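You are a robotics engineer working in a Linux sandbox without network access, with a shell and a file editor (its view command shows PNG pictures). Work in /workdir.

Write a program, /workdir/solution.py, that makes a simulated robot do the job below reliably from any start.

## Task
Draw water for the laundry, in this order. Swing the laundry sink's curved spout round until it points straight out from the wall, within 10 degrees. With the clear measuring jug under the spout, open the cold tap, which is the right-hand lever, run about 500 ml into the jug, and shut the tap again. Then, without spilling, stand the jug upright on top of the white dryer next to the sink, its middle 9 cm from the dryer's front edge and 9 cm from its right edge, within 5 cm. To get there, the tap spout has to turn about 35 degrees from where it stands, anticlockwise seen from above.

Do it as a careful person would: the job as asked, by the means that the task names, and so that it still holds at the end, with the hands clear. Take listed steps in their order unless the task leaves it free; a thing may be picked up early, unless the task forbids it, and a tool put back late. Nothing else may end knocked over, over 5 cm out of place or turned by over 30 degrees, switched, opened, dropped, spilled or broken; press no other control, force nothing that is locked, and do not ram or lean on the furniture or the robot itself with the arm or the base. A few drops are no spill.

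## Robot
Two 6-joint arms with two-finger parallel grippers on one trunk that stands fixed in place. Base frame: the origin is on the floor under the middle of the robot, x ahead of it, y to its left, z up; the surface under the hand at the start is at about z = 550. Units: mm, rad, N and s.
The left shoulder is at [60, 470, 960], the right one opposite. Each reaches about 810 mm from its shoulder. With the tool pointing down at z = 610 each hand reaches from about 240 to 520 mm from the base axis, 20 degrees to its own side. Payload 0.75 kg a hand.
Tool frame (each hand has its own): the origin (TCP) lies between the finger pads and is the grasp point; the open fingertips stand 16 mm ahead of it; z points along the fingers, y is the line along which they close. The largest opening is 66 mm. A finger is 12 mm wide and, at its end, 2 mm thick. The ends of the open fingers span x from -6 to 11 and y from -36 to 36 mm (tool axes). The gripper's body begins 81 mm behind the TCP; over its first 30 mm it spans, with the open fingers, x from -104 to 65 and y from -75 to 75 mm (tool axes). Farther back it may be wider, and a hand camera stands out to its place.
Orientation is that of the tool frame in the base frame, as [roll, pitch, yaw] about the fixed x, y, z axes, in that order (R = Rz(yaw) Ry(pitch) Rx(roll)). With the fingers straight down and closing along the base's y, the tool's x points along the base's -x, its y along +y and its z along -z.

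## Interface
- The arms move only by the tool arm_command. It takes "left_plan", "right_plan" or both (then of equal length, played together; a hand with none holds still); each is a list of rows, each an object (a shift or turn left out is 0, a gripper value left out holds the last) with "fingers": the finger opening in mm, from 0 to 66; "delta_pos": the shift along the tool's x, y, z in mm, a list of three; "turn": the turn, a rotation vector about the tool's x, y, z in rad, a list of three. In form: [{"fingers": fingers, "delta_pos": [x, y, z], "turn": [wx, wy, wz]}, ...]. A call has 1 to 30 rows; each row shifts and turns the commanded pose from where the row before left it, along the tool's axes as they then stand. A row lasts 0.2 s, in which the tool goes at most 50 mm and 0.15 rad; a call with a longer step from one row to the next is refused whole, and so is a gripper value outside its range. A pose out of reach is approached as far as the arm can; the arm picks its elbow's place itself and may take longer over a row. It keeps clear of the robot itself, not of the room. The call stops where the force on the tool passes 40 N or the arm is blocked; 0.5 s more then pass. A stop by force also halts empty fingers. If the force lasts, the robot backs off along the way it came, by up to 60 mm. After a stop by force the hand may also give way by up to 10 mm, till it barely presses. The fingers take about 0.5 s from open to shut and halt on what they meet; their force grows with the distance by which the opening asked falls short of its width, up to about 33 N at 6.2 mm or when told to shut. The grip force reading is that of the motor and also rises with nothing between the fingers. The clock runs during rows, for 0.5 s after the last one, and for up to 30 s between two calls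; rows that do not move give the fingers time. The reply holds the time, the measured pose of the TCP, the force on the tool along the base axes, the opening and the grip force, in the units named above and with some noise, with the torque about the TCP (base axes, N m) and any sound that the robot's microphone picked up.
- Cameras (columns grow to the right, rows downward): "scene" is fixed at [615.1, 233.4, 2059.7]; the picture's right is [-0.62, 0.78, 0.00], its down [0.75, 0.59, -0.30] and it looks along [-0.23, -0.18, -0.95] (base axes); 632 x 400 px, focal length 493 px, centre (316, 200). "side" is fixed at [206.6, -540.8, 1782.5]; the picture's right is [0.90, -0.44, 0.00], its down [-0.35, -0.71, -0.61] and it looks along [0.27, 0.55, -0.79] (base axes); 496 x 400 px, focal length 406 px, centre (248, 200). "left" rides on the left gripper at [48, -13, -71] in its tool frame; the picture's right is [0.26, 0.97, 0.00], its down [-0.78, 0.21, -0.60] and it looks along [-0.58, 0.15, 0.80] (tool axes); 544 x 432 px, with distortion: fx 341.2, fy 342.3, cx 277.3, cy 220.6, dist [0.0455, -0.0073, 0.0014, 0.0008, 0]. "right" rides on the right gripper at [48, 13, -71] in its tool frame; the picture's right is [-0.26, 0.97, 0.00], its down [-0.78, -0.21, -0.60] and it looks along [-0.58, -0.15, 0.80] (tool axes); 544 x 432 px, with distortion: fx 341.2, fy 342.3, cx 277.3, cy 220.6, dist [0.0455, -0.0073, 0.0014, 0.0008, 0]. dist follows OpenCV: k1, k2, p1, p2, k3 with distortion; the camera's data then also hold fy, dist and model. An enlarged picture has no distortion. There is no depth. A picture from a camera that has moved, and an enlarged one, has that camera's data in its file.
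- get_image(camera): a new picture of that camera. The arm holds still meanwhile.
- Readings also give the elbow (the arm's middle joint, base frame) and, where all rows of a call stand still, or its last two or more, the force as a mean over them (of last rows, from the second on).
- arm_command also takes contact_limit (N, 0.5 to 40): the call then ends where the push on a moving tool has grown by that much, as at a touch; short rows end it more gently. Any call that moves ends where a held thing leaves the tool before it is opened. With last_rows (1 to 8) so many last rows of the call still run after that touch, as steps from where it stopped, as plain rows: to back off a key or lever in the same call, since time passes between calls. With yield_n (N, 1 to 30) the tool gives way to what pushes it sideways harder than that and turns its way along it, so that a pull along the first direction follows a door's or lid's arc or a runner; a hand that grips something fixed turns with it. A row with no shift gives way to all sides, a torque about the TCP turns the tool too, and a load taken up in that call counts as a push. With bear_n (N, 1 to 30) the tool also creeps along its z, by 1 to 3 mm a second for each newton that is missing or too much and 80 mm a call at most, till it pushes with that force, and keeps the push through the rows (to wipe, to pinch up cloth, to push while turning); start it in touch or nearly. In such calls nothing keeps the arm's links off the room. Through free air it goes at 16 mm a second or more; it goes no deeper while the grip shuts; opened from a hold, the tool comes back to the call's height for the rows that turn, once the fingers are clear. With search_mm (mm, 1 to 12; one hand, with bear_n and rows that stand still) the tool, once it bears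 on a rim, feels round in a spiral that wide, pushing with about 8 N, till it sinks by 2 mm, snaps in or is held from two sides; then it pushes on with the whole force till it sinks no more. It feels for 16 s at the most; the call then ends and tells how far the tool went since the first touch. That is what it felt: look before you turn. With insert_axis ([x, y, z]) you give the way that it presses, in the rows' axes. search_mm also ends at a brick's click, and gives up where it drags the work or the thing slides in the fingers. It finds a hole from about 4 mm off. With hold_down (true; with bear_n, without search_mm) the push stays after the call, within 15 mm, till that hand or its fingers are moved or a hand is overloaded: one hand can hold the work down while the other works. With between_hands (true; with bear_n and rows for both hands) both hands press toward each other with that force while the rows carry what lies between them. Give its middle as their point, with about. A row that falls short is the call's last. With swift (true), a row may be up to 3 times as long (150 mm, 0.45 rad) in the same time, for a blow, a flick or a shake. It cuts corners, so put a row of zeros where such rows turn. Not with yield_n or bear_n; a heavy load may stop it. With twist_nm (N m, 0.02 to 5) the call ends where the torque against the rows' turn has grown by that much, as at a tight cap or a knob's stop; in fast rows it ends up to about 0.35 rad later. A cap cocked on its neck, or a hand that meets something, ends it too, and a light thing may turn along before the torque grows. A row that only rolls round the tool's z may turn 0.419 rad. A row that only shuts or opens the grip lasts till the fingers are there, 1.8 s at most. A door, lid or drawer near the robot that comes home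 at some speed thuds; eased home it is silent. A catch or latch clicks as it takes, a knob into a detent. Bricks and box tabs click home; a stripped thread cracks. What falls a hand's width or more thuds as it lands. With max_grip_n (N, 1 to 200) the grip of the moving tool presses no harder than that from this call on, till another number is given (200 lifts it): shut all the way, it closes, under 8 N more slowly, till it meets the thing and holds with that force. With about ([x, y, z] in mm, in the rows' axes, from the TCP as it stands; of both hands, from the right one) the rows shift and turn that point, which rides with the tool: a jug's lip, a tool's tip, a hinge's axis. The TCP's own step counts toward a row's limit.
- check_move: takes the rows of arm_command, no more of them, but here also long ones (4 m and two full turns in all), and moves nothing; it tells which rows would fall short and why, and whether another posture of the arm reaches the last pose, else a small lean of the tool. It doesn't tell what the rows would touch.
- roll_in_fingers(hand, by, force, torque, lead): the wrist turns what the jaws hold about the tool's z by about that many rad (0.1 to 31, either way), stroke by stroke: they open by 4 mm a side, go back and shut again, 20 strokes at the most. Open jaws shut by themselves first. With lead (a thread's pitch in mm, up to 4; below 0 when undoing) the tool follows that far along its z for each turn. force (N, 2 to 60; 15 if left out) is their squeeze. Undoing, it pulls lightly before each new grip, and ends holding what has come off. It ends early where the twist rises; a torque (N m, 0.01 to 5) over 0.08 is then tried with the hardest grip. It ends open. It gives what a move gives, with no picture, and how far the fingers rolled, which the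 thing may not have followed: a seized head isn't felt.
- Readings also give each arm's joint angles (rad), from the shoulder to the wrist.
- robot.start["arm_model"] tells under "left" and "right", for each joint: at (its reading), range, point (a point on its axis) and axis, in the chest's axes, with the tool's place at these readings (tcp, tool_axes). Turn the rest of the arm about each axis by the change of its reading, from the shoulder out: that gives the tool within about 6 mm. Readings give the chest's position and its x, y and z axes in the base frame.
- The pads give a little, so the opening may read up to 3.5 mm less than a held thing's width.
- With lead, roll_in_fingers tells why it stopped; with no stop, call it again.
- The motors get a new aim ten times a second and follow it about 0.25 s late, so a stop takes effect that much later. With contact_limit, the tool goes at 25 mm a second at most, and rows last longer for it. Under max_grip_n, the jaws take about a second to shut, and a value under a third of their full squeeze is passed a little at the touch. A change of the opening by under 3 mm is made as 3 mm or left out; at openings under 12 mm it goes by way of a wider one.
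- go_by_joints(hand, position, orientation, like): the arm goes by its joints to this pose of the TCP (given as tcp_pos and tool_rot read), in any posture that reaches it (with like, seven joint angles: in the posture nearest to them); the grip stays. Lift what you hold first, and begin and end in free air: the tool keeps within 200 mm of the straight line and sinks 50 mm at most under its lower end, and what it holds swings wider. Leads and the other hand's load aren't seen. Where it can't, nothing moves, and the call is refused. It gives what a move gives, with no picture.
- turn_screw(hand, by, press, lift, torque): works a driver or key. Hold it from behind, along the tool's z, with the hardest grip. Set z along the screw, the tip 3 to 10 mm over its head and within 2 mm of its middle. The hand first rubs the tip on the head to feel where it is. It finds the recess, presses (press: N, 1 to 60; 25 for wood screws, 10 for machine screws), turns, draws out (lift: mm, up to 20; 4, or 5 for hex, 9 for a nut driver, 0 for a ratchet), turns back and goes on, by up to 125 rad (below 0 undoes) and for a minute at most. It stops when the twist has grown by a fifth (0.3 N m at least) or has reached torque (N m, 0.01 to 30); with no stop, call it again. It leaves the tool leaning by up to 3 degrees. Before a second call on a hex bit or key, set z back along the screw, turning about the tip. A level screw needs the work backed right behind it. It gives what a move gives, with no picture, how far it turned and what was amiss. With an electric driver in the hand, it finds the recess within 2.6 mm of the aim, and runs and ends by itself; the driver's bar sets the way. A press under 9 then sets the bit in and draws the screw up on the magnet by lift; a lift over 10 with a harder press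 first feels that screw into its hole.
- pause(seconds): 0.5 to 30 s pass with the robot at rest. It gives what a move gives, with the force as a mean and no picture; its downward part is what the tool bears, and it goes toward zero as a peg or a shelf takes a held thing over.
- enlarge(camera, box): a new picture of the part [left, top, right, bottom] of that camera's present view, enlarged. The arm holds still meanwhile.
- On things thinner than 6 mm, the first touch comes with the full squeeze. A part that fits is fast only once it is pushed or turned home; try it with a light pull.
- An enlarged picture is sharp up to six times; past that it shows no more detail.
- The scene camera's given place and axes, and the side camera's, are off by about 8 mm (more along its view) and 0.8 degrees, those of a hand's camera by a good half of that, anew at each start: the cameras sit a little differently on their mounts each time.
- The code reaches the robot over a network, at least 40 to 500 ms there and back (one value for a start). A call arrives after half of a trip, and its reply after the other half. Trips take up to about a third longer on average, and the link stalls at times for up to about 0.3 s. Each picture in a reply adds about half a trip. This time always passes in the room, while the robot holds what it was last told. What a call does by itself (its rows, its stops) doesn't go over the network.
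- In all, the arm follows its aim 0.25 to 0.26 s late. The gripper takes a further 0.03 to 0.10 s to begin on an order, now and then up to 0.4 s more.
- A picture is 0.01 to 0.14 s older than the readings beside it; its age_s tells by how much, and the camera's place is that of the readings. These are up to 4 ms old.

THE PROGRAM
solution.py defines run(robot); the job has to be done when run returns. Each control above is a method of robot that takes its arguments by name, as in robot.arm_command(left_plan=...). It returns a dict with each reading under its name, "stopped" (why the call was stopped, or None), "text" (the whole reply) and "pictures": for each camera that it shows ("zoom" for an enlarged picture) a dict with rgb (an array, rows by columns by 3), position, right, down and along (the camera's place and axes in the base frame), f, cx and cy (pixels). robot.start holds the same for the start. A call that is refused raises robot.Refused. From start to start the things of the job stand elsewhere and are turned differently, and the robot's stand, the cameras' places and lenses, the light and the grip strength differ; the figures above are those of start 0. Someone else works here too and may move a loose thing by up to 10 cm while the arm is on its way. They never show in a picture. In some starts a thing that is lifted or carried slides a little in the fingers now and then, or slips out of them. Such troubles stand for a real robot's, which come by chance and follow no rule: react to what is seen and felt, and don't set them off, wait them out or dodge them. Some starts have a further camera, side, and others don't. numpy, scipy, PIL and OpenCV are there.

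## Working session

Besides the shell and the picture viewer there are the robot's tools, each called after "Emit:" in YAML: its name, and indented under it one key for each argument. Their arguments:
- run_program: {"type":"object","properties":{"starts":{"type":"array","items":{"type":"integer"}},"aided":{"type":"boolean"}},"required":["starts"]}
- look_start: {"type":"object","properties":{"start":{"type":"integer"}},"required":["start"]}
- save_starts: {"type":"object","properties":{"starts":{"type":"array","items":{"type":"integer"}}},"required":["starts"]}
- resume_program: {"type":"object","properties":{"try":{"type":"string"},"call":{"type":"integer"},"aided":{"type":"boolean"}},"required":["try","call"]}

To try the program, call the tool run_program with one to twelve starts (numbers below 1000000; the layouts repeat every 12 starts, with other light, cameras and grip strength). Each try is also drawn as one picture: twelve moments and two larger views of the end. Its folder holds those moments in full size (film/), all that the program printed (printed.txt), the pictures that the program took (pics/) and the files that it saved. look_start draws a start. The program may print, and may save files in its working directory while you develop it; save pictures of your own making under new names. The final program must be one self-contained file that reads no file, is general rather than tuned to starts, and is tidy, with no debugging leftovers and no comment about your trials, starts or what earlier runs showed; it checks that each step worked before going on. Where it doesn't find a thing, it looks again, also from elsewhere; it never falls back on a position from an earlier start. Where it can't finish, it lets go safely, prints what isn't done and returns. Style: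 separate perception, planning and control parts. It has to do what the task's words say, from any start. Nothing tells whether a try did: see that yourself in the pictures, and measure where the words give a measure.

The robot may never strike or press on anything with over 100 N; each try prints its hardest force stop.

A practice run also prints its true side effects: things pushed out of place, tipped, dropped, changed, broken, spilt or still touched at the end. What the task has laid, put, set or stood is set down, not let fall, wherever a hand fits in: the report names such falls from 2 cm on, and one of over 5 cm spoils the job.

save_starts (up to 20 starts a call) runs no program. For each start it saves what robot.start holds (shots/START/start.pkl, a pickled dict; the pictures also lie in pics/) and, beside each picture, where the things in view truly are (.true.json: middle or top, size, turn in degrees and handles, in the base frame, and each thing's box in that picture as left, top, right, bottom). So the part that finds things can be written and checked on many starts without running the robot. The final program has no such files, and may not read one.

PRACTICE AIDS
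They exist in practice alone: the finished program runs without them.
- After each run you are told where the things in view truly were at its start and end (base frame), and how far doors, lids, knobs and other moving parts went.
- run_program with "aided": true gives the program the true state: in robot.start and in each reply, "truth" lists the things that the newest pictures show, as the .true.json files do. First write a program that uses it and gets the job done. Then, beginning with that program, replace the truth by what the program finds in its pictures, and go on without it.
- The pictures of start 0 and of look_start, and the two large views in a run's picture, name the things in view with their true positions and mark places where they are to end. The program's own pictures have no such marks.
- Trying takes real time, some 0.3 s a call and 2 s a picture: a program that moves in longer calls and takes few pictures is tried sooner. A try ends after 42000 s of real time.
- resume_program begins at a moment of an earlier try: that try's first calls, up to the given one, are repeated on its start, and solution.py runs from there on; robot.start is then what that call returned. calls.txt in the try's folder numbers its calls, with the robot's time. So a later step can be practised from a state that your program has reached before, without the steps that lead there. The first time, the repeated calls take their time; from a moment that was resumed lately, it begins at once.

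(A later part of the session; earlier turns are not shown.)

Emit:
run_program:
  starts: [4800,4801,4802,4803,4804,4805,4806,4807,4808,4809,4810,4811]
  aided: false

```text
start 4800: the program ran to its end; ended at 185 s after 152 calls; force stops 1, the hardest at 40 N; side effects: none; picture: runs/048_start4800/film.png
truly, at the start (base frame, mm): tap spout middle [733.0, -225.0, 1130.0], turned to -35.0 degrees (shut 0.0, open 60.0); measuring jug middle [589.0, -317.0, 622.0], turned 2.0 degrees; tumble dryer top top [535.0, 410.0, 850.0], turned -90.0 degrees; tumble dryer program dial middle [236.0, 415.0, 776.0], turned to 0.0 degrees (shut 0.0, open 315.0); hand towel middle [552.0, 549.0, 861.0], its own corners [[401.0, 650.0, 853.0], [399.0, 643.0, 859.0], [396.0, 635.0, 864.0], [415.0, 649.0, 870.0]], 26% lying open; tumble dryer water tank middle [318.0, 598.0, 768.0], slid to 0.0 (shut 0.0, open 200.0); hand towel middle [552.0, 249.0, 861.0], its own corners [[401.0, 350.0, 853.0], [399.0, 343.0, 859.0], [396.0, 335.0, 864.0], [415.0, 349.0, 870.0]], 26% lying open
truly, at the end (base frame, mm): tap spout middle [719.0, -272.0, 1130.0], turned to 1.1 degrees (shut 0.0, open 60.0); measuring jug middle [329.0, 183.0, 922.0], turned -112.0 degrees; tumble dryer top top [535.0, 410.0, 850.0], turned -90.0 degrees; tumble dryer program dial middle [236.0, 415.0, 776.0], turned to 0.0 degrees (shut 0.0, open 315.0); hand towel middle [552.0, 549.0, 861.0], its own corners [[401.0, 650.0, 853.0], [399.0, 643.0, 859.0], [396.0, 635.0, 864.0], [415.0, 649.0, 870.0]], 26% lying open; tumble dryer water tank middle [318.0, 598.0, 768.0], slid to 0.0 (shut 0.0, open 200.0); hand towel middle [552.0, 249.0, 861.0], its own corners [[401.0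, 350.0, 853.0], [399.0, 343.0, 859.0], [396.0, 335.0, 864.0], [415.0, 349.0, 870.0]], 26% lying open; tumble dryer power button middle [244.0, 260.0, 760.0], slid to -0.0 (shut 0.0, open 2.0)
truly, parts that move: tap spout turns from 0 (shut) to 60 (open) degrees: -35 at the start, -35.3 to 1.1 on the way, 1.1 at the end; tumble dryer program dial turns from 0 (shut) to 315 (open) degrees: 0 at the start, 0 to 0 on the way, 0 at the end; tumble dryer water tank slides from 0 (shut) to 200 (open) mm: 0 at the start, 0 to 0 on the way, 0 at the end; tumble dryer start button slides from 0 (shut) to 2 (open) mm: -0 at the start, -0 to -0 on the way, -0 at the end; hot tap turns from 0 (shut) to 85 (open) degrees: 0 at the start, 0 to 0 on the way, 0 at the end; cold tap turns from 0 (shut) to 85 (open) degrees: 0 at the start, 0 to 29.6 on the way, -0 at the end; tumble dryer power button slides from 0 (shut) to 2 (open) mm: -0 at the start, -0 to -0 on the way, -0 at the end
Done: the jug stands on the dryer with about 492 ml in it.

start 4801: the program ran to its end; ended at 259 s after 226 calls; force stops 1, the hardest at 40 N; side effects: none; picture: runs/048_start4801/film.png
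truly, at the start (base frame, mm): tap spout middle [733.0, -175.0, 1130.0], turned to -35.0 degrees (shut 0.0, open 60.0); measuring jug middle [596.0, -230.0, 622.0], turned 1.0 degrees; tumble dryer top top [535.0, 460.0, 850.0], turned -90.0 degrees; tumble dryer program dial middle [236.0, 465.0, 776.0], turned to 0.0 degrees (shut 0.0, open 315.0); lint roller middle [614.0, 320.0, 1446.0], turned -96.0 degrees; hand towel middle [552.0, 599.0, 861.0], its own corners [[401.0, 700.0, 853.0], [399.0, 693.0, 859.0], [396.0, 685.0, 864.0], [415.0, 699.0, 870.0]], 26% lying open
truly, at the end (base frame, mm): tap spout middle [719.0, -221.0, 1130.0], turned to 0.5 degrees (shut 0.0, open 60.0); measuring jug middle [326.0, 238.0, 922.0], turned -111.0 degrees; tumble dryer top top [535.0, 460.0, 850.0], turned -90.0 degrees; tumble dryer program dial middle [236.0, 465.0, 776.0], turned to 0.0 degrees (shut 0.0, open 315.0); lint roller middle [614.0, 320.0, 1446.0], turned -96.0 degrees; hand towel middle [552.0, 599.0, 861.0], its own corners [[401.0, 700.0, 853.0], [399.0, 693.0, 859.0], [396.0, 685.0, 864.0], [415.0, 699.0, 870.0]], 26% lying open
truly, parts that move: tap spout turns from 0 (shut) to 60 (open) degrees: -35 at the start, -35.1 to 0.5 on the way, 0.5 at the end; tumble dryer program dial turns from 0 (shut) to 315 (open) degrees: 0 at the start, 0 to 0 on the way, 0 at the end; hot tap turns from 0 (shut) to 85 (open) degrees: 0 at the start, 0 to 0 on the way, 0 at the end; cold tap turns from 0 (shut) to 85 (open) degrees: 0 at the start, 0 to 28.5 on the way, -0 at the end; tumble dryer power button slides from 0 (shut) to 2 (open) mm: -0 at the start, -0 to -0 on the way, -0 at the end; tumble dryer start button slides from 0 (shut) to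 2 (open) mm: -0 at the start, -0 to -0 on the way, -0 at the end
Done: the jug stands on the dryer with about 480 ml in it.

start 4802: the program ran to its end; ended at 167 s after 171 calls; force stops 1, the hardest at 40 N; side effects: none; picture: runs/048_start4802/film.png
truly, at the start (base frame, mm): tap spout middle [733.0, -225.0, 1130.0], turned to -35.0 degrees (shut 0.0, open 60.0); measuring jug middle [595.0, -309.0, 622.0], turned 180.0 degrees; tumble dryer top top [535.0, 410.0, 850.0], turned -90.0 degrees; hand towel middle [552.0, 549.0, 861.0], its own corners [[401.0, 650.0, 853.0], [399.0, 643.0, 859.0], [396.0, 635.0, 864.0], [415.0, 649.0, 870.0]], 26% lying open; tumble dryer program dial middle [236.0, 415.0, 776.0], turned to 0.0 degrees (shut 0.0, open 315.0); tumble dryer water tank middle [318.0, 598.0, 768.0], slid to 0.0 (shut 0.0, open 200.0)
truly, at the end (base frame, mm): tap spout middle [719.0, -272.0, 1130.0], turned to 1.7 degrees (shut 0.0, open 60.0); measuring jug middle [331.0, 182.0, 922.0], turned -112.0 degrees; tumble dryer top top [535.0, 410.0, 850.0], turned -90.0 degrees; hand towel middle [552.0, 549.0, 861.0], its own corners [[401.0, 650.0, 853.0], [399.0, 643.0, 859.0], [396.0, 635.0, 864.0], [415.0, 649.0, 870.0]], 26% lying open; tumble dryer program dial middle [236.0, 415.0, 776.0], turned to 0.0 degrees (shut 0.0, open 315.0); tumble dryer water tank middle [318.0, 598.0, 768.0], slid to 0.0 (shut 0.0, open 200.0)
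truly, parts that move: tap spout turns from 0 (shut) to 60 (open) degrees: -35 at the start, -35 to 1.7 on the way, 1.7 at the end; tumble dryer program dial turns from 0 (shut) to 315 (open) degrees: 0 at the start, 0 to 0 on the way, 0 at the end; tumble dryer water tank slides from 0 (shut) to 200 (open) mm: 0 at the start, 0 to 0 on the way, 0 at the end; tumble dryer start button slides from 0 (shut) to 2 (open) mm: -0 at the start, -0 to -0 on the way, -0 at the end; hot tap turns from 0 (shut) to 85 (open) degrees: 0 at the start, 0 to 0 on the way, 0 at the end; cold tap turns from 0 (shut) to 85 (open) degrees: 0 at the start, 0 to 25.1 on the way, -0 at the end
Done: the jug stands on the dryer with about 497 ml in it.

start 4803: the program ran to its end; ended at 217 s after 217 calls; force stops 7, the hardest at 46 N; side effects: none; picture: runs/048_start4803/film.png
truly, at the start (base frame, mm): tap spout middle [733.0, -175.0, 1130.0], turned to -35.0 degrees (shut 0.0, open 60.0); measuring jug middle [573.0, -189.0, 622.0], turned 89.0 degrees; tumble dryer top top [535.0, 460.0, 850.0], turned -90.0 degrees; tumble dryer program dial middle [236.0, 465.0, 776.0], turned to 0.0 degrees (shut 0.0, open 315.0); lint roller middle [614.0, 320.0, 1446.0], turned -96.0 degrees; hand towel middle [552.0, 599.0, 861.0], its own corners [[401.0, 700.0, 853.0], [399.0, 693.0, 859.0], [396.0, 685.0, 864.0], [415.0, 699.0, 870.0]], 26% lying open
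truly, at the end (base frame, mm): tap spout middle [719.0, -221.0, 1130.0], turned to 0.9 degrees (shut 0.0, open 60.0); measuring jug middle [336.0, 229.0, 922.0], turned -112.0 degrees; tumble dryer top top [535.0, 460.0, 850.0], turned -90.0 degrees; tumble dryer program dial middle [236.0, 465.0, 776.0], turned to 0.0 degrees (shut 0.0, open 315.0); hand towel middle [552.0, 599.0, 861.0], its own corners [[401.0, 700.0, 853.0], [399.0, 693.0, 859.0], [396.0, 685.0, 864.0], [415.0, 699.0, 870.0]], 26% lying open
truly, parts that move: tap spout turns from 0 (shut) to 60 (open) degrees: -35 at the start, -35 to 0.9 on the way, 0.9 at the end; tumble dryer program dial turns from 0 (shut) to 315 (open) degrees: 0 at the start, 0 to 0 on the way, 0 at the end; hot tap turns from 0 (shut) to 85 (open) degrees: 0 at the start, 0 to 0 on the way, 0 at the end; cold tap turns from 0 (shut) to 85 (open) degrees: 0 at the start, 0 to 26.9 on the way, -0 at the end; tumble dryer power button slides from 0 (shut) to 2 (open) mm: -0 at the start, -0 to -0 on the way, -0 at the end; tumble dryer start button slides from 0 (shut) to 2 (open) mm: -0 at the start, -0 to -0 on the way, -0 at the end
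Done: the jug stands on the dryer with about 492 ml in it.

start 4804: the program ran to its end; ended at 188 s after 156 calls; force stops 0; side effects: none; picture: runs/048_start4804/film.png
truly, at the start (base frame, mm): tap spout middle [733.0, -225.0, 1130.0], turned to -35.0 degrees (shut 0.0, open 60.0); measuring jug middle [571.0, -308.0, 622.0], turned 177.0 degrees; tumble dryer top top [535.0, 410.0, 850.0], turned -90.0 degrees; hand towel middle [552.0, 549.0, 861.0], its own corners [[401.0, 650.0, 853.0], [399.0, 643.0, 859.0], [396.0, 635.0, 864.0], [415.0, 649.0, 870.0]], 26% lying open; tumble dryer program dial middle [236.0, 415.0, 776.0], turned to 0.0 degrees (shut 0.0, open 315.0); tumble dryer water tank middle [318.0, 598.0, 768.0], slid to 0.0 (shut 0.0, open 200.0)
truly, at the end (base frame, mm): tap spout middle [719.0, -272.0, 1130.0], turned to 1.3 degrees (shut 0.0, open 60.0); measuring jug middle [340.0, 177.0, 922.0], turned -114.0 degrees; tumble dryer top top [535.0, 410.0, 850.0], turned -90.0 degrees; hand towel middle [552.0, 549.0, 861.0], its own corners [[401.0, 650.0, 853.0], [399.0, 643.0, 859.0], [396.0, 635.0, 864.0], [415.0, 649.0, 870.0]], 26% lying open; tumble dryer program dial middle [236.0, 415.0, 776.0], turned to 0.0 degrees (shut 0.0, open 315.0)
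truly, parts that move: tap spout turns from 0 (shut) to 60 (open) degrees: -35 at the start, -35.6 to 1.3 on the way, 1.3 at the end; tumble dryer program dial turns from 0 (shut) to 315 (open) degrees: 0 at the start, 0 to 0 on the way, 0 at the end; tumble dryer water tank slides from 0 (shut) to 200 (open) mm: 0 at the start, 0 to 0 on the way, 0 at the end; tumble dryer start button slides from 0 (shut) to 2 (open) mm: -0 at the start, -0 to -0 on the way, -0 at the end; hot tap turns from 0 (shut) to 85 (open) degrees: 0 at the start, 0 to 0 on the way, 0 at the end; cold tap turns from 0 (shut) to 85 (open) degrees: 0 at the start, 0 to 27.6 on the way, -0 at the end
Done: the jug stands on the dryer with about 501 ml in it.

start 4805: the program ran to its end; ended at 188 s after 164 calls; force stops 1, the hardest at 40 N; side effects: none; picture: runs/048_start4805/film.png
truly, at the start (base frame, mm): tap spout middle [733.0, -225.0, 1130.0], turned to -35.0 degrees (shut 0.0, open 60.0); measuring jug middle [595.0, -304.0, 622.0], turned 180.0 degrees; tumble dryer top top [535.0, 410.0, 850.0], turned -90.0 degrees; hand towel middle [552.0, 548.0, 861.0], its own corners [[401.0, 650.0, 853.0], [399.0, 643.0, 859.0], [397.0, 635.0, 864.0], [415.0, 649.0, 870.0]], 26% lying open; tumble dryer program dial middle [236.0, 415.0, 776.0], turned to 0.0 degrees (shut 0.0, open 315.0); tumble dryer water tank middle [318.0, 598.0, 768.0], slid to 0.0 (shut 0.0, open 200.0)
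truly, at the end (base frame, mm): tap spout middle [719.0, -268.0, 1130.0], turned to -1.6 degrees (shut 0.0, open 60.0); measuring jug middle [322.0, 185.0, 922.0], turned -112.0 degrees; tumble dryer top top [535.0, 410.0, 850.0], turned -90.0 degrees; hand towel middle [552.0, 548.0, 861.0], its own corners [[401.0, 650.0, 853.0], [399.0, 643.0, 859.0], [397.0, 635.0, 864.0], [415.0, 649.0, 870.0]], 26% lying open; tumble dryer program dial middle [236.0, 415.0, 776.0], turned to 0.0 degrees (shut 0.0, open 315.0); tumble dryer water tank middle [318.0, 598.0, 768.0], slid to 0.0 (shut 0.0, open 200.0)
truly, parts that move: tap spout turns from 0 (shut) to 60 (open) degrees: -35 at the start, -35 to -1.6 on the way, -1.6 at the end; tumble dryer program dial turns from 0 (shut) to 315 (open) degrees: 0 at the start, 0 to 0 on the way, 0 at the end; tumble dryer water tank slides from 0 (shut) to 200 (open) mm: 0 at the start, 0 to 0 on the way, 0 at the end; tumble dryer start button slides from 0 (shut) to 2 (open) mm: -0 at the start, -0 to -0 on the way, -0 at the end; hot tap turns from 0 (shut) to 85 (open) degrees: 0 at the start, 0 to 0 on the way, 0 at the end; cold tap turns from 0 (shut) to 85 (open) degrees: 0 at the start, 0 to 30.3 on the way, -0 at the end
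Done: the jug stands on the dryer with about 510 ml in it.

start 4806: the program ran to its end; ended at 170 s after 157 calls; force stops 2, the hardest at 40 N; side effects: none; picture: runs/048_start4806/film.png
truly, at the start (base frame, mm): tap spout middle [733.0, -225.0, 1130.0], turned to -35.0 degrees (shut 0.0, open 60.0); measuring jug middle [593.0, -264.0, 622.0], turned 91.0 degrees; tumble dryer top top [535.0, 410.0, 850.0], turned -90.0 degrees; hand towel middle [552.0, 549.0, 861.0], its own corners [[401.0, 650.0, 853.0], [399.0, 643.0, 859.0], [396.0, 635.0, 864.0], [415.0, 649.0, 870.0]], 26% lying open; tumble dryer program dial middle [236.0, 415.0, 776.0], turned to 0.0 degrees (shut 0.0, open 315.0); tumble dryer water tank middle [318.0, 598.0, 768.0], slid to 0.0 (shut 0.0, open 200.0)
truly, at the end (base frame, mm): tap spout middle [719.0, -271.0, 1130.0], turned to 0.9 degrees (shut 0.0, open 60.0); measuring jug middle [332.0, 184.0, 922.0], turned -113.0 degrees; tumble dryer top top [535.0, 410.0, 850.0], turned -90.0 degrees; tumble dryer program dial middle [236.0, 415.0, 776.0], turned to 0.0 degrees (shut 0.0, open 315.0); hand towel middle [552.0, 549.0, 861.0], its own corners [[401.0, 650.0, 853.0], [399.0, 643.0, 859.0], [396.0, 635.0, 864.0], [415.0, 649.0, 870.0]], 26% lying open; tumble dryer water tank middle [318.0, 598.0, 768.0], slid to 0.0 (shut 0.0, open 200.0)
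truly, parts that move: tap spout turns from 0 (shut) to 60 (open) degrees: -35 at the start, -35 to 0.9 on the way, 0.9 at the end; tumble dryer program dial turns from 0 (shut) to 315 (open) degrees: 0 at the start, 0 to 0 on the way, 0 at the end; tumble dryer water tank slides from 0 (shut) to 200 (open) mm: 0 at the start, 0 to 0 on the way, 0 at the end; tumble dryer start button slides from 0 (shut) to 2 (open) mm: -0 at the start, -0 to -0 on the way, -0 at the end; hot tap turns from 0 (shut) to 85 (open) degrees: 0 at the start, 0 to 0 on the way, 0 at the end; cold tap turns from 0 (shut) to 85 (open) degrees: 0 at the start, 0 to 30.6 on the way, -0 at the end
Done: the jug stands on the dryer with about 497 ml in it.

start 4807: the program ran to its end; ended at 169 s after 159 calls; force stops 0; side effects: none; picture: runs/048_start4807/film.png
truly, at the start (base frame, mm): tap spout middle [733.0, -225.0, 1130.0], turned to -35.0 degrees (shut 0.0, open 60.0); measuring jug middle [576.0, -316.0, 622.0], turned 179.0 degrees; tumble dryer top top [535.0, 410.0, 850.0], turned -90.0 degrees; hand towel middle [552.0, 549.0, 861.0], its own corners [[401.0, 650.0, 853.0], [399.0, 643.0, 859.0], [396.0, 635.0, 864.0], [415.0, 649.0, 870.0]], 26% lying open; tumble dryer program dial middle [236.0, 415.0, 776.0], turned to 0.0 degrees (shut 0.0, open 315.0); tumble dryer water tank middle [318.0, 598.0, 768.0], slid to 0.0 (shut 0.0, open 200.0)
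truly, at the end (base frame, mm): tap spout middle [719.0, -272.0, 1130.0], turned to 1.5 degrees (shut 0.0, open 60.0); measuring jug middle [332.0, 177.0, 922.0], turned -111.0 degrees; tumble dryer top top [535.0, 410.0, 850.0], turned -90.0 degrees; tumble dryer program dial middle [236.0, 415.0, 776.0], turned to 0.0 degrees (shut 0.0, open 315.0)
truly, parts that move: tap spout turns from 0 (shut) to 60 (open) degrees: -35 at the start, -35 to 1.5 on the way, 1.5 at the end; tumble dryer program dial turns from 0 (shut) to 315 (open) degrees: 0 at the start, 0 to 0 on the way, 0 at the end; tumble dryer water tank slides from 0 (shut) to 200 (open) mm: 0 at the start, 0 to 0 on the way, 0 at the end; tumble dryer start button slides from 0 (shut) to 2 (open) mm: -0 at the start, -0 to -0 on the way, -0 at the end; hot tap turns from 0 (shut) to 85 (open) degrees: 0 at the start, 0 to 0 on the way, 0 at the end; cold tap turns from 0 (shut) to 85 (open) degrees: 0 at the start, 0 to 28.6 on the way, -0 at the end
Done: the jug stands on the dryer with about 492 ml in it.

start 4808: the program ran to its end; ended at 165 s after 167 calls; force stops 1, the hardest at 40 N; side effects: none; picture: runs/048_start4808/film.png
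truly, at the start (base frame, mm): tap spout middle [733.0, -225.0, 1130.0], turned to -35.0 degrees (shut 0.0, open 60.0); measuring jug middle [615.0, -270.0, 622.0], turned 180.0 degrees; tumble dryer top top [535.0, 410.0, 850.0], turned -90.0 degrees; hand towel middle [552.0, 548.0, 861.0], its own corners [[401.0, 650.0, 853.0], [399.0, 643.0, 859.0], [397.0, 635.0, 864.0], [415.0, 649.0, 870.0]], 26% lying open; tumble dryer program dial middle [236.0, 415.0, 776.0], turned to 0.0 degrees (shut 0.0, open 315.0); tumble dryer water tank middle [318.0, 598.0, 768.0], slid to 0.0 (shut 0.0, open 200.0)
truly, at the end (base frame, mm): tap spout middle [719.0, -272.0, 1130.0], turned to 1.6 degrees (shut 0.0, open 60.0); measuring jug middle [328.0, 181.0, 922.0], turned -112.0 degrees; tumble dryer top top [535.0, 410.0, 850.0], turned -90.0 degrees; hand towel middle [552.0, 548.0, 861.0], its own corners [[401.0, 650.0, 853.0], [399.0, 643.0, 859.0], [397.0, 635.0, 864.0], [415.0, 649.0, 870.0]], 26% lying open; tumble dryer program dial middle [236.0, 415.0, 776.0], turned to 0.0 degrees (shut 0.0, open 315.0); lint roller middle [614.0, 270.0, 1446.0], turned -96.0 degrees
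truly, parts that move: tap spout turns from 0 (shut) to 60 (open) degrees: -35 at the start, -35 to 1.6 on the way, 1.6 at the end; tumble dryer program dial turns from 0 (shut) to 315 (open) degrees: 0 at the start, 0 to 0 on the way, 0 at the end; tumble dryer water tank slides from 0 (shut) to 200 (open) mm: 0 at the start, 0 to 0 on the way, 0 at the end; tumble dryer start button slides from 0 (shut) to 2 (open) mm: -0 at the start, -0 to -0 on the way, -0 at the end; hot tap turns from 0 (shut) to 85 (open) degrees: 0 at the start, 0 to 0 on the way, 0 at the end; cold tap turns from 0 (shut) to 85 (open) degrees: 0 at the start, 0 to 27.8 on the way, -0 at the end
Done: the jug stands on the dryer with about 505 ml in it.

start 4809: the program ran to its end; ended at 215 s after 182 calls; force stops 2, the hardest at 40 N; side effects: none; picture: runs/048_start4809/film.png
truly, at the start (base frame, mm): tap spout middle [733.0, -275.0, 1130.0], turned to -35.0 degrees (shut 0.0, open 60.0); measuring jug middle [533.0, -298.0, 622.0], turned -3.0 degrees; tumble dryer top top [535.0, 360.0, 850.0], turned -90.0 degrees; hand towel middle [552.0, 498.0, 861.0], its own corners [[401.0, 600.0, 853.0], [399.0, 593.0, 859.0], [396.0, 585.0, 864.0], [415.0, 599.0, 870.0]], 26% lying open; tumble dryer water tank middle [318.0, 548.0, 768.0], slid to 0.0 (shut 0.0, open 200.0); tumble dryer program dial middle [236.0, 365.0, 776.0], turned to 0.0 degrees (shut 0.0, open 315.0)
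truly, at the end (base frame, mm): tap spout middle [719.0, -316.0, 1130.0], turned to -3.0 degrees (shut 0.0, open 60.0); measuring jug middle [328.0, 139.0, 922.0], turned -114.0 degrees; tumble dryer top top [535.0, 360.0, 850.0], turned -90.0 degrees; hand towel middle [552.0, 498.0, 861.0], its own corners [[401.0, 600.0, 853.0], [399.0, 593.0, 859.0], [396.0, 585.0, 864.0], [415.0, 599.0, 870.0]], 26% lying open; tumble dryer water tank middle [318.0, 548.0, 768.0], slid to 0.0 (shut 0.0, open 200.0); tumble dryer program dial middle [236.0, 365.0, 776.0], turned to 0.0 degrees (shut 0.0, open 315.0)
truly, parts that move: tap spout turns from 0 (shut) to 60 (open) degrees: -35 at the start, -35 to -3 on the way, -3 at the end; tumble dryer water tank slides from 0 (shut) to 200 (open) mm: 0 at the start, 0 to 0 on the way, 0 at the end; tumble dryer program dial turns from 0 (shut) to 315 (open) degrees: 0 at the start, 0 to 0 on the way, 0 at the end; tumble dryer start button slides from 0 (shut) to 2 (open) mm: -0 at the start, -0 to -0 on the way, -0 at the end; hot tap turns from 0 (shut) to 85 (open) degrees: 0 at the start, 0 to 0 on the way, 0 at the end; cold tap turns from 0 (shut) to 85 (open) degrees: 0 at the start, 0 to 31 on the way, -0 at the end
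Done: the jug stands on the dryer with about 501 ml in it.

start 4810: the program ran to its end; ended at 186 s after 153 calls; force stops 3, the hardest at 40 N; side effects: none; picture: runs/048_start4810/film.png
truly, at the start (base frame, mm): tap spout middle [733.0, -275.0, 1130.0], turned to -35.0 degrees (shut 0.0, open 60.0); measuring jug middle [593.0, -353.0, 622.0], turned -90.0 degrees; tumble dryer top top [535.0, 360.0, 850.0], turned -90.0 degrees; hand towel middle [552.0, 498.0, 861.0], its own corners [[401.0, 600.0, 853.0], [399.0, 593.0, 859.0], [396.0, 585.0, 864.0], [415.0, 599.0, 870.0]], 26% lying open; tumble dryer water tank middle [318.0, 548.0, 768.0], slid to 0.0 (shut 0.0, open 200.0); tumble dryer program dial middle [236.0, 365.0, 776.0], turned to 0.0 degrees (shut 0.0, open 315.0)
truly, at the end (base frame, mm): tap spout middle [719.0, -320.0, 1130.0], turned to 0.2 degrees (shut 0.0, open 60.0); measuring jug middle [335.0, 145.0, 922.0], turned -116.0 degrees; tumble dryer top top [535.0, 360.0, 850.0], turned -90.0 degrees; hand towel middle [552.0, 498.0, 861.0], its own corners [[401.0, 600.0, 853.0], [399.0, 593.0, 859.0], [396.0, 585.0, 864.0], [415.0, 599.0, 870.0]], 26% lying open; tumble dryer water tank middle [318.0, 548.0, 768.0], slid to 0.0 (shut 0.0, open 200.0); tumble dryer program dial middle [236.0, 365.0, 776.0], turned to 0.0 degrees (shut 0.0, open 315.0)
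truly, parts that move: tap spout turns from 0 (shut) to 60 (open) degrees: -35 at the start, -35.8 to 0.2 on the way, 0.2 at the end; tumble dryer water tank slides from 0 (shut) to 200 (open) mm: 0 at the start, 0 to 0 on the way, 0 at the end; tumble dryer program dial turns from 0 (shut) to 315 (open) degrees: 0 at the start, 0 to 0 on the way, 0 at the end; tumble dryer start button slides from 0 (shut) to 2 (open) mm: -0 at the start, -0 to -0 on the way, -0 at the end; hot tap turns from 0 (shut) to 85 (open) degrees: 0 at the start, 0 to 0 on the way, 0 at the end; cold tap turns from 0 (shut) to 85 (open) degrees: 0 at the start, 0 to 28.6 on the way, -0 at the end
Done: the jug stands on the dryer with about 505 ml in it.

start 4811: the program ran to its end; ended at 157 s after 163 calls; force stops 1, the hardest at 40 N; side effects: none; picture: runs/048_start4811/film.png
truly, at the start (base frame, mm): tap spout middle [733.0, -225.0, 1130.0], turned to -35.0 degrees (shut 0.0, open 60.0); measuring jug middle [595.0, -305.0, 622.0], turned 180.0 degrees; tumble dryer top top [535.0, 410.0, 850.0], turned -90.0 degrees; hand towel middle [552.0, 549.0, 861.0], its own corners [[401.0, 650.0, 853.0], [399.0, 643.0, 859.0], [396.0, 635.0, 864.0], [415.0, 649.0, 870.0]], 26% lying open; tumble dryer program dial middle [236.0, 415.0, 776.0], turned to 0.0 degrees (shut 0.0, open 315.0); tumble dryer water tank middle [318.0, 598.0, 768.0], slid to 0.0 (shut 0.0, open 200.0)
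truly, at the end (base frame, mm): tap spout middle [719.0, -272.0, 1130.0], turned to 1.1 degrees (shut 0.0, open 60.0); measuring jug middle [328.0, 181.0, 922.0], turned -112.0 degrees; tumble dryer top top [535.0, 410.0, 850.0], turned -90.0 degrees; tumble dryer program dial middle [236.0, 415.0, 776.0], turned to 0.0 degrees (shut 0.0, open 315.0); hand towel middle [552.0, 549.0, 861.0], its own corners [[401.0, 650.0, 853.0], [399.0, 643.0, 859.0], [396.0, 635.0, 864.0], [415.0, 649.0, 870.0]], 26% lying open; tumble dryer water tank middle [318.0, 598.0, 768.0], slid to 0.0 (shut 0.0, open 200.0)
truly, parts that move: tap spout turns from 0 (shut) to 60 (open) degrees: -35 at the start, -35 to 1.1 on the way, 1.1 at the end; tumble dryer program dial turns from 0 (shut) to 315 (open) degrees: 0 at the start, 0 to 0 on the way, 0 at the end; tumble dryer water tank slides from 0 (shut) to 200 (open) mm: 0 at the start, 0 to 0 on the way, 0 at the end; tumble dryer start button slides from 0 (shut) to 2 (open) mm: -0 at the start, -0 to -0 on the way, -0 at the end; hot tap turns from 0 (shut) to 85 (open) degrees: 0 at the start, 0 to 0 on the way, 0 at the end; cold tap turns from 0 (shut) to 85 (open) degrees: 0 at the start, 0 to 29.8 on the way, -0 at the end
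Done: the jug stands on the dryer with about 480 ml in it.
```

```bash
cd /workdir && md5sum solution.py runs/048_start4803/solution.py && python3 - <<'E'
import numpy as np,glob,re
end={4800:(329,183,-270),4801:(326,238,-220),4802:(331,182,-270),4803:(336,229,-220),4804:(340,177,-270),4805:(322,185,-270),4806:(332,184,-270),4807:(332,177,-270),4808:(328,181,-270),4809:(328,139,-320),4810:(335,145,-320),4811:(328,181,-270)}
for s,(x,y,y0) in end.items():
    d=f'runs/048_start{s}/'; L=sorted(int(re.search(r'(\d+)_left',f).group(1)) for f in glob.glob(d+'pics/*_left.png'))
    print(s,'miss %.0f mm'%np.hypot(x-340,y-y0-470),'left looks',L,open(d+'printed.txt').read().strip()[:90])
E
grep -n -i "stop" runs/048_start4803/calls.txt | head; grep -n "open(\|truth\|pickle\|DBG\|note(\"" solution.py
```

```text
4751e20e41c6ab7f697e257f51d803d8  solution.py
4751e20e41c6ab7f697e257f51d803d8  runs/048_start4803/solution.py
4800 miss 20 mm left looks [0, 2, 25, 27] Done: the jug stands on the dryer with about 492 ml in it.
4801 miss 18 mm left looks [0, 2, 25, 27, 184, 186] Done: the jug stands on the dryer with about 480 ml in it.
4802 miss 20 mm left looks [0, 2, 25, 27] Done: the jug stands on the dryer with about 497 ml in it.
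4803 miss 21 mm left looks [0, 2, 25, 27] Done: the jug stands on the dryer with about 492 ml in it.
4804 miss 23 mm left looks [0, 2, 25, 28] Done: the jug stands on the dryer with about 501 ml in it.
4805 miss 23 mm left looks [0, 2, 25, 27] Done: the jug stands on the dryer with about 510 ml in it.
4806 miss 18 mm left looks [0, 2, 25, 27] Done: the jug stands on the dryer with about 497 ml in it.
4807 miss 24 mm left looks [0, 2, 25, 27] Done: the jug stands on the dryer with about 492 ml in it.
4808 miss 22 mm left looks [0, 2, 25, 27] Done: the jug stands on the dryer with about 505 ml in it.
4809 miss 16 mm left looks [0, 2, 25, 27, 155, 157] Done: the jug stands on the dryer with about 501 ml in it.
4810 miss 7 mm left looks [0, 2, 25, 27] Done: the jug stands on the dryer with about 505 ml in it.
4811 miss 22 mm left looks [0, 2, 25, 27] Done: the jug stands on the dryer with about 480 ml in it.
```

View /workdir/runs/048_start4803/film.png

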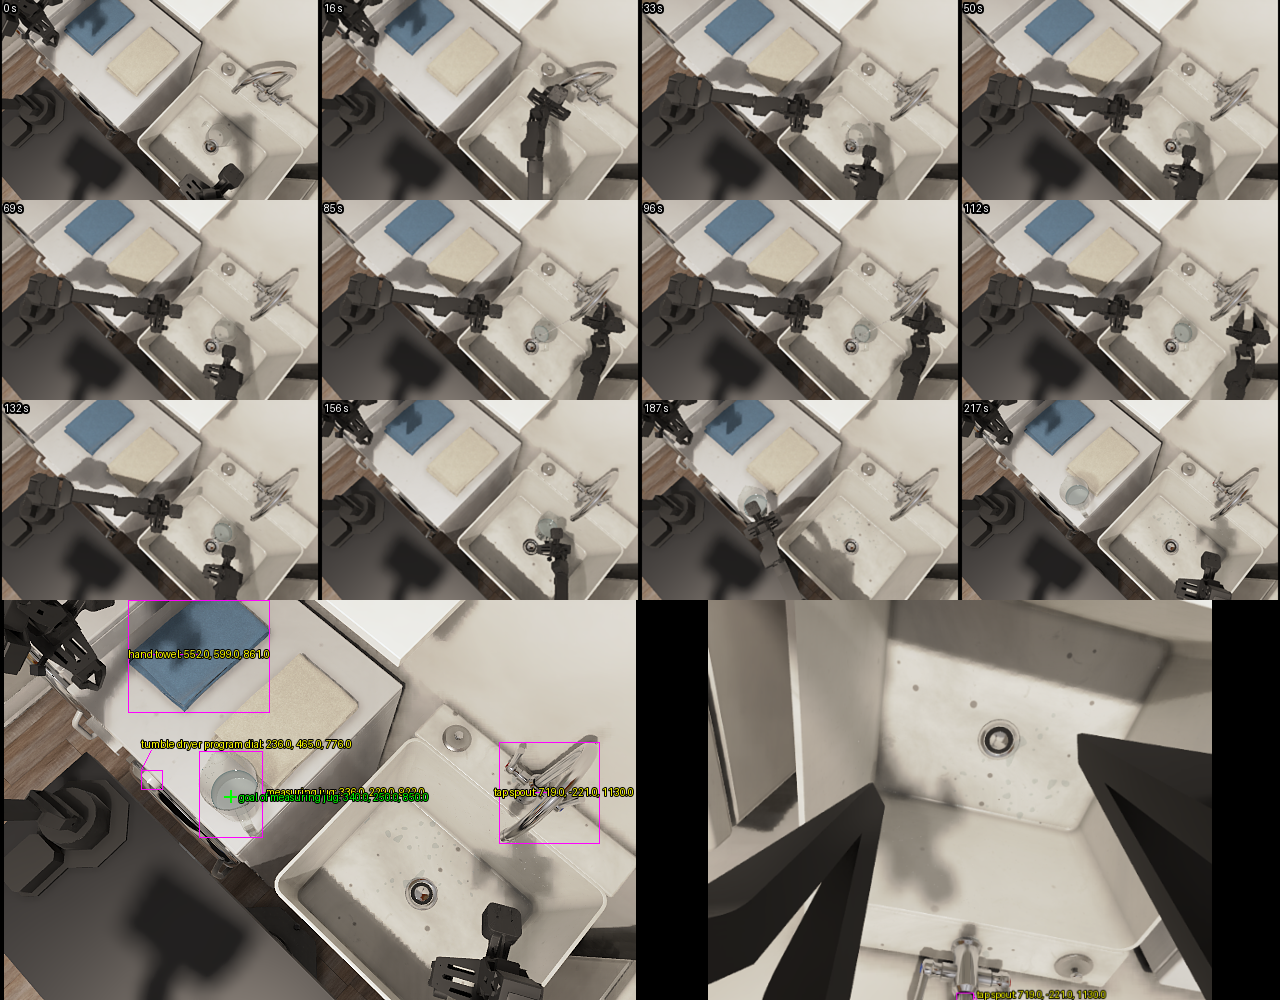

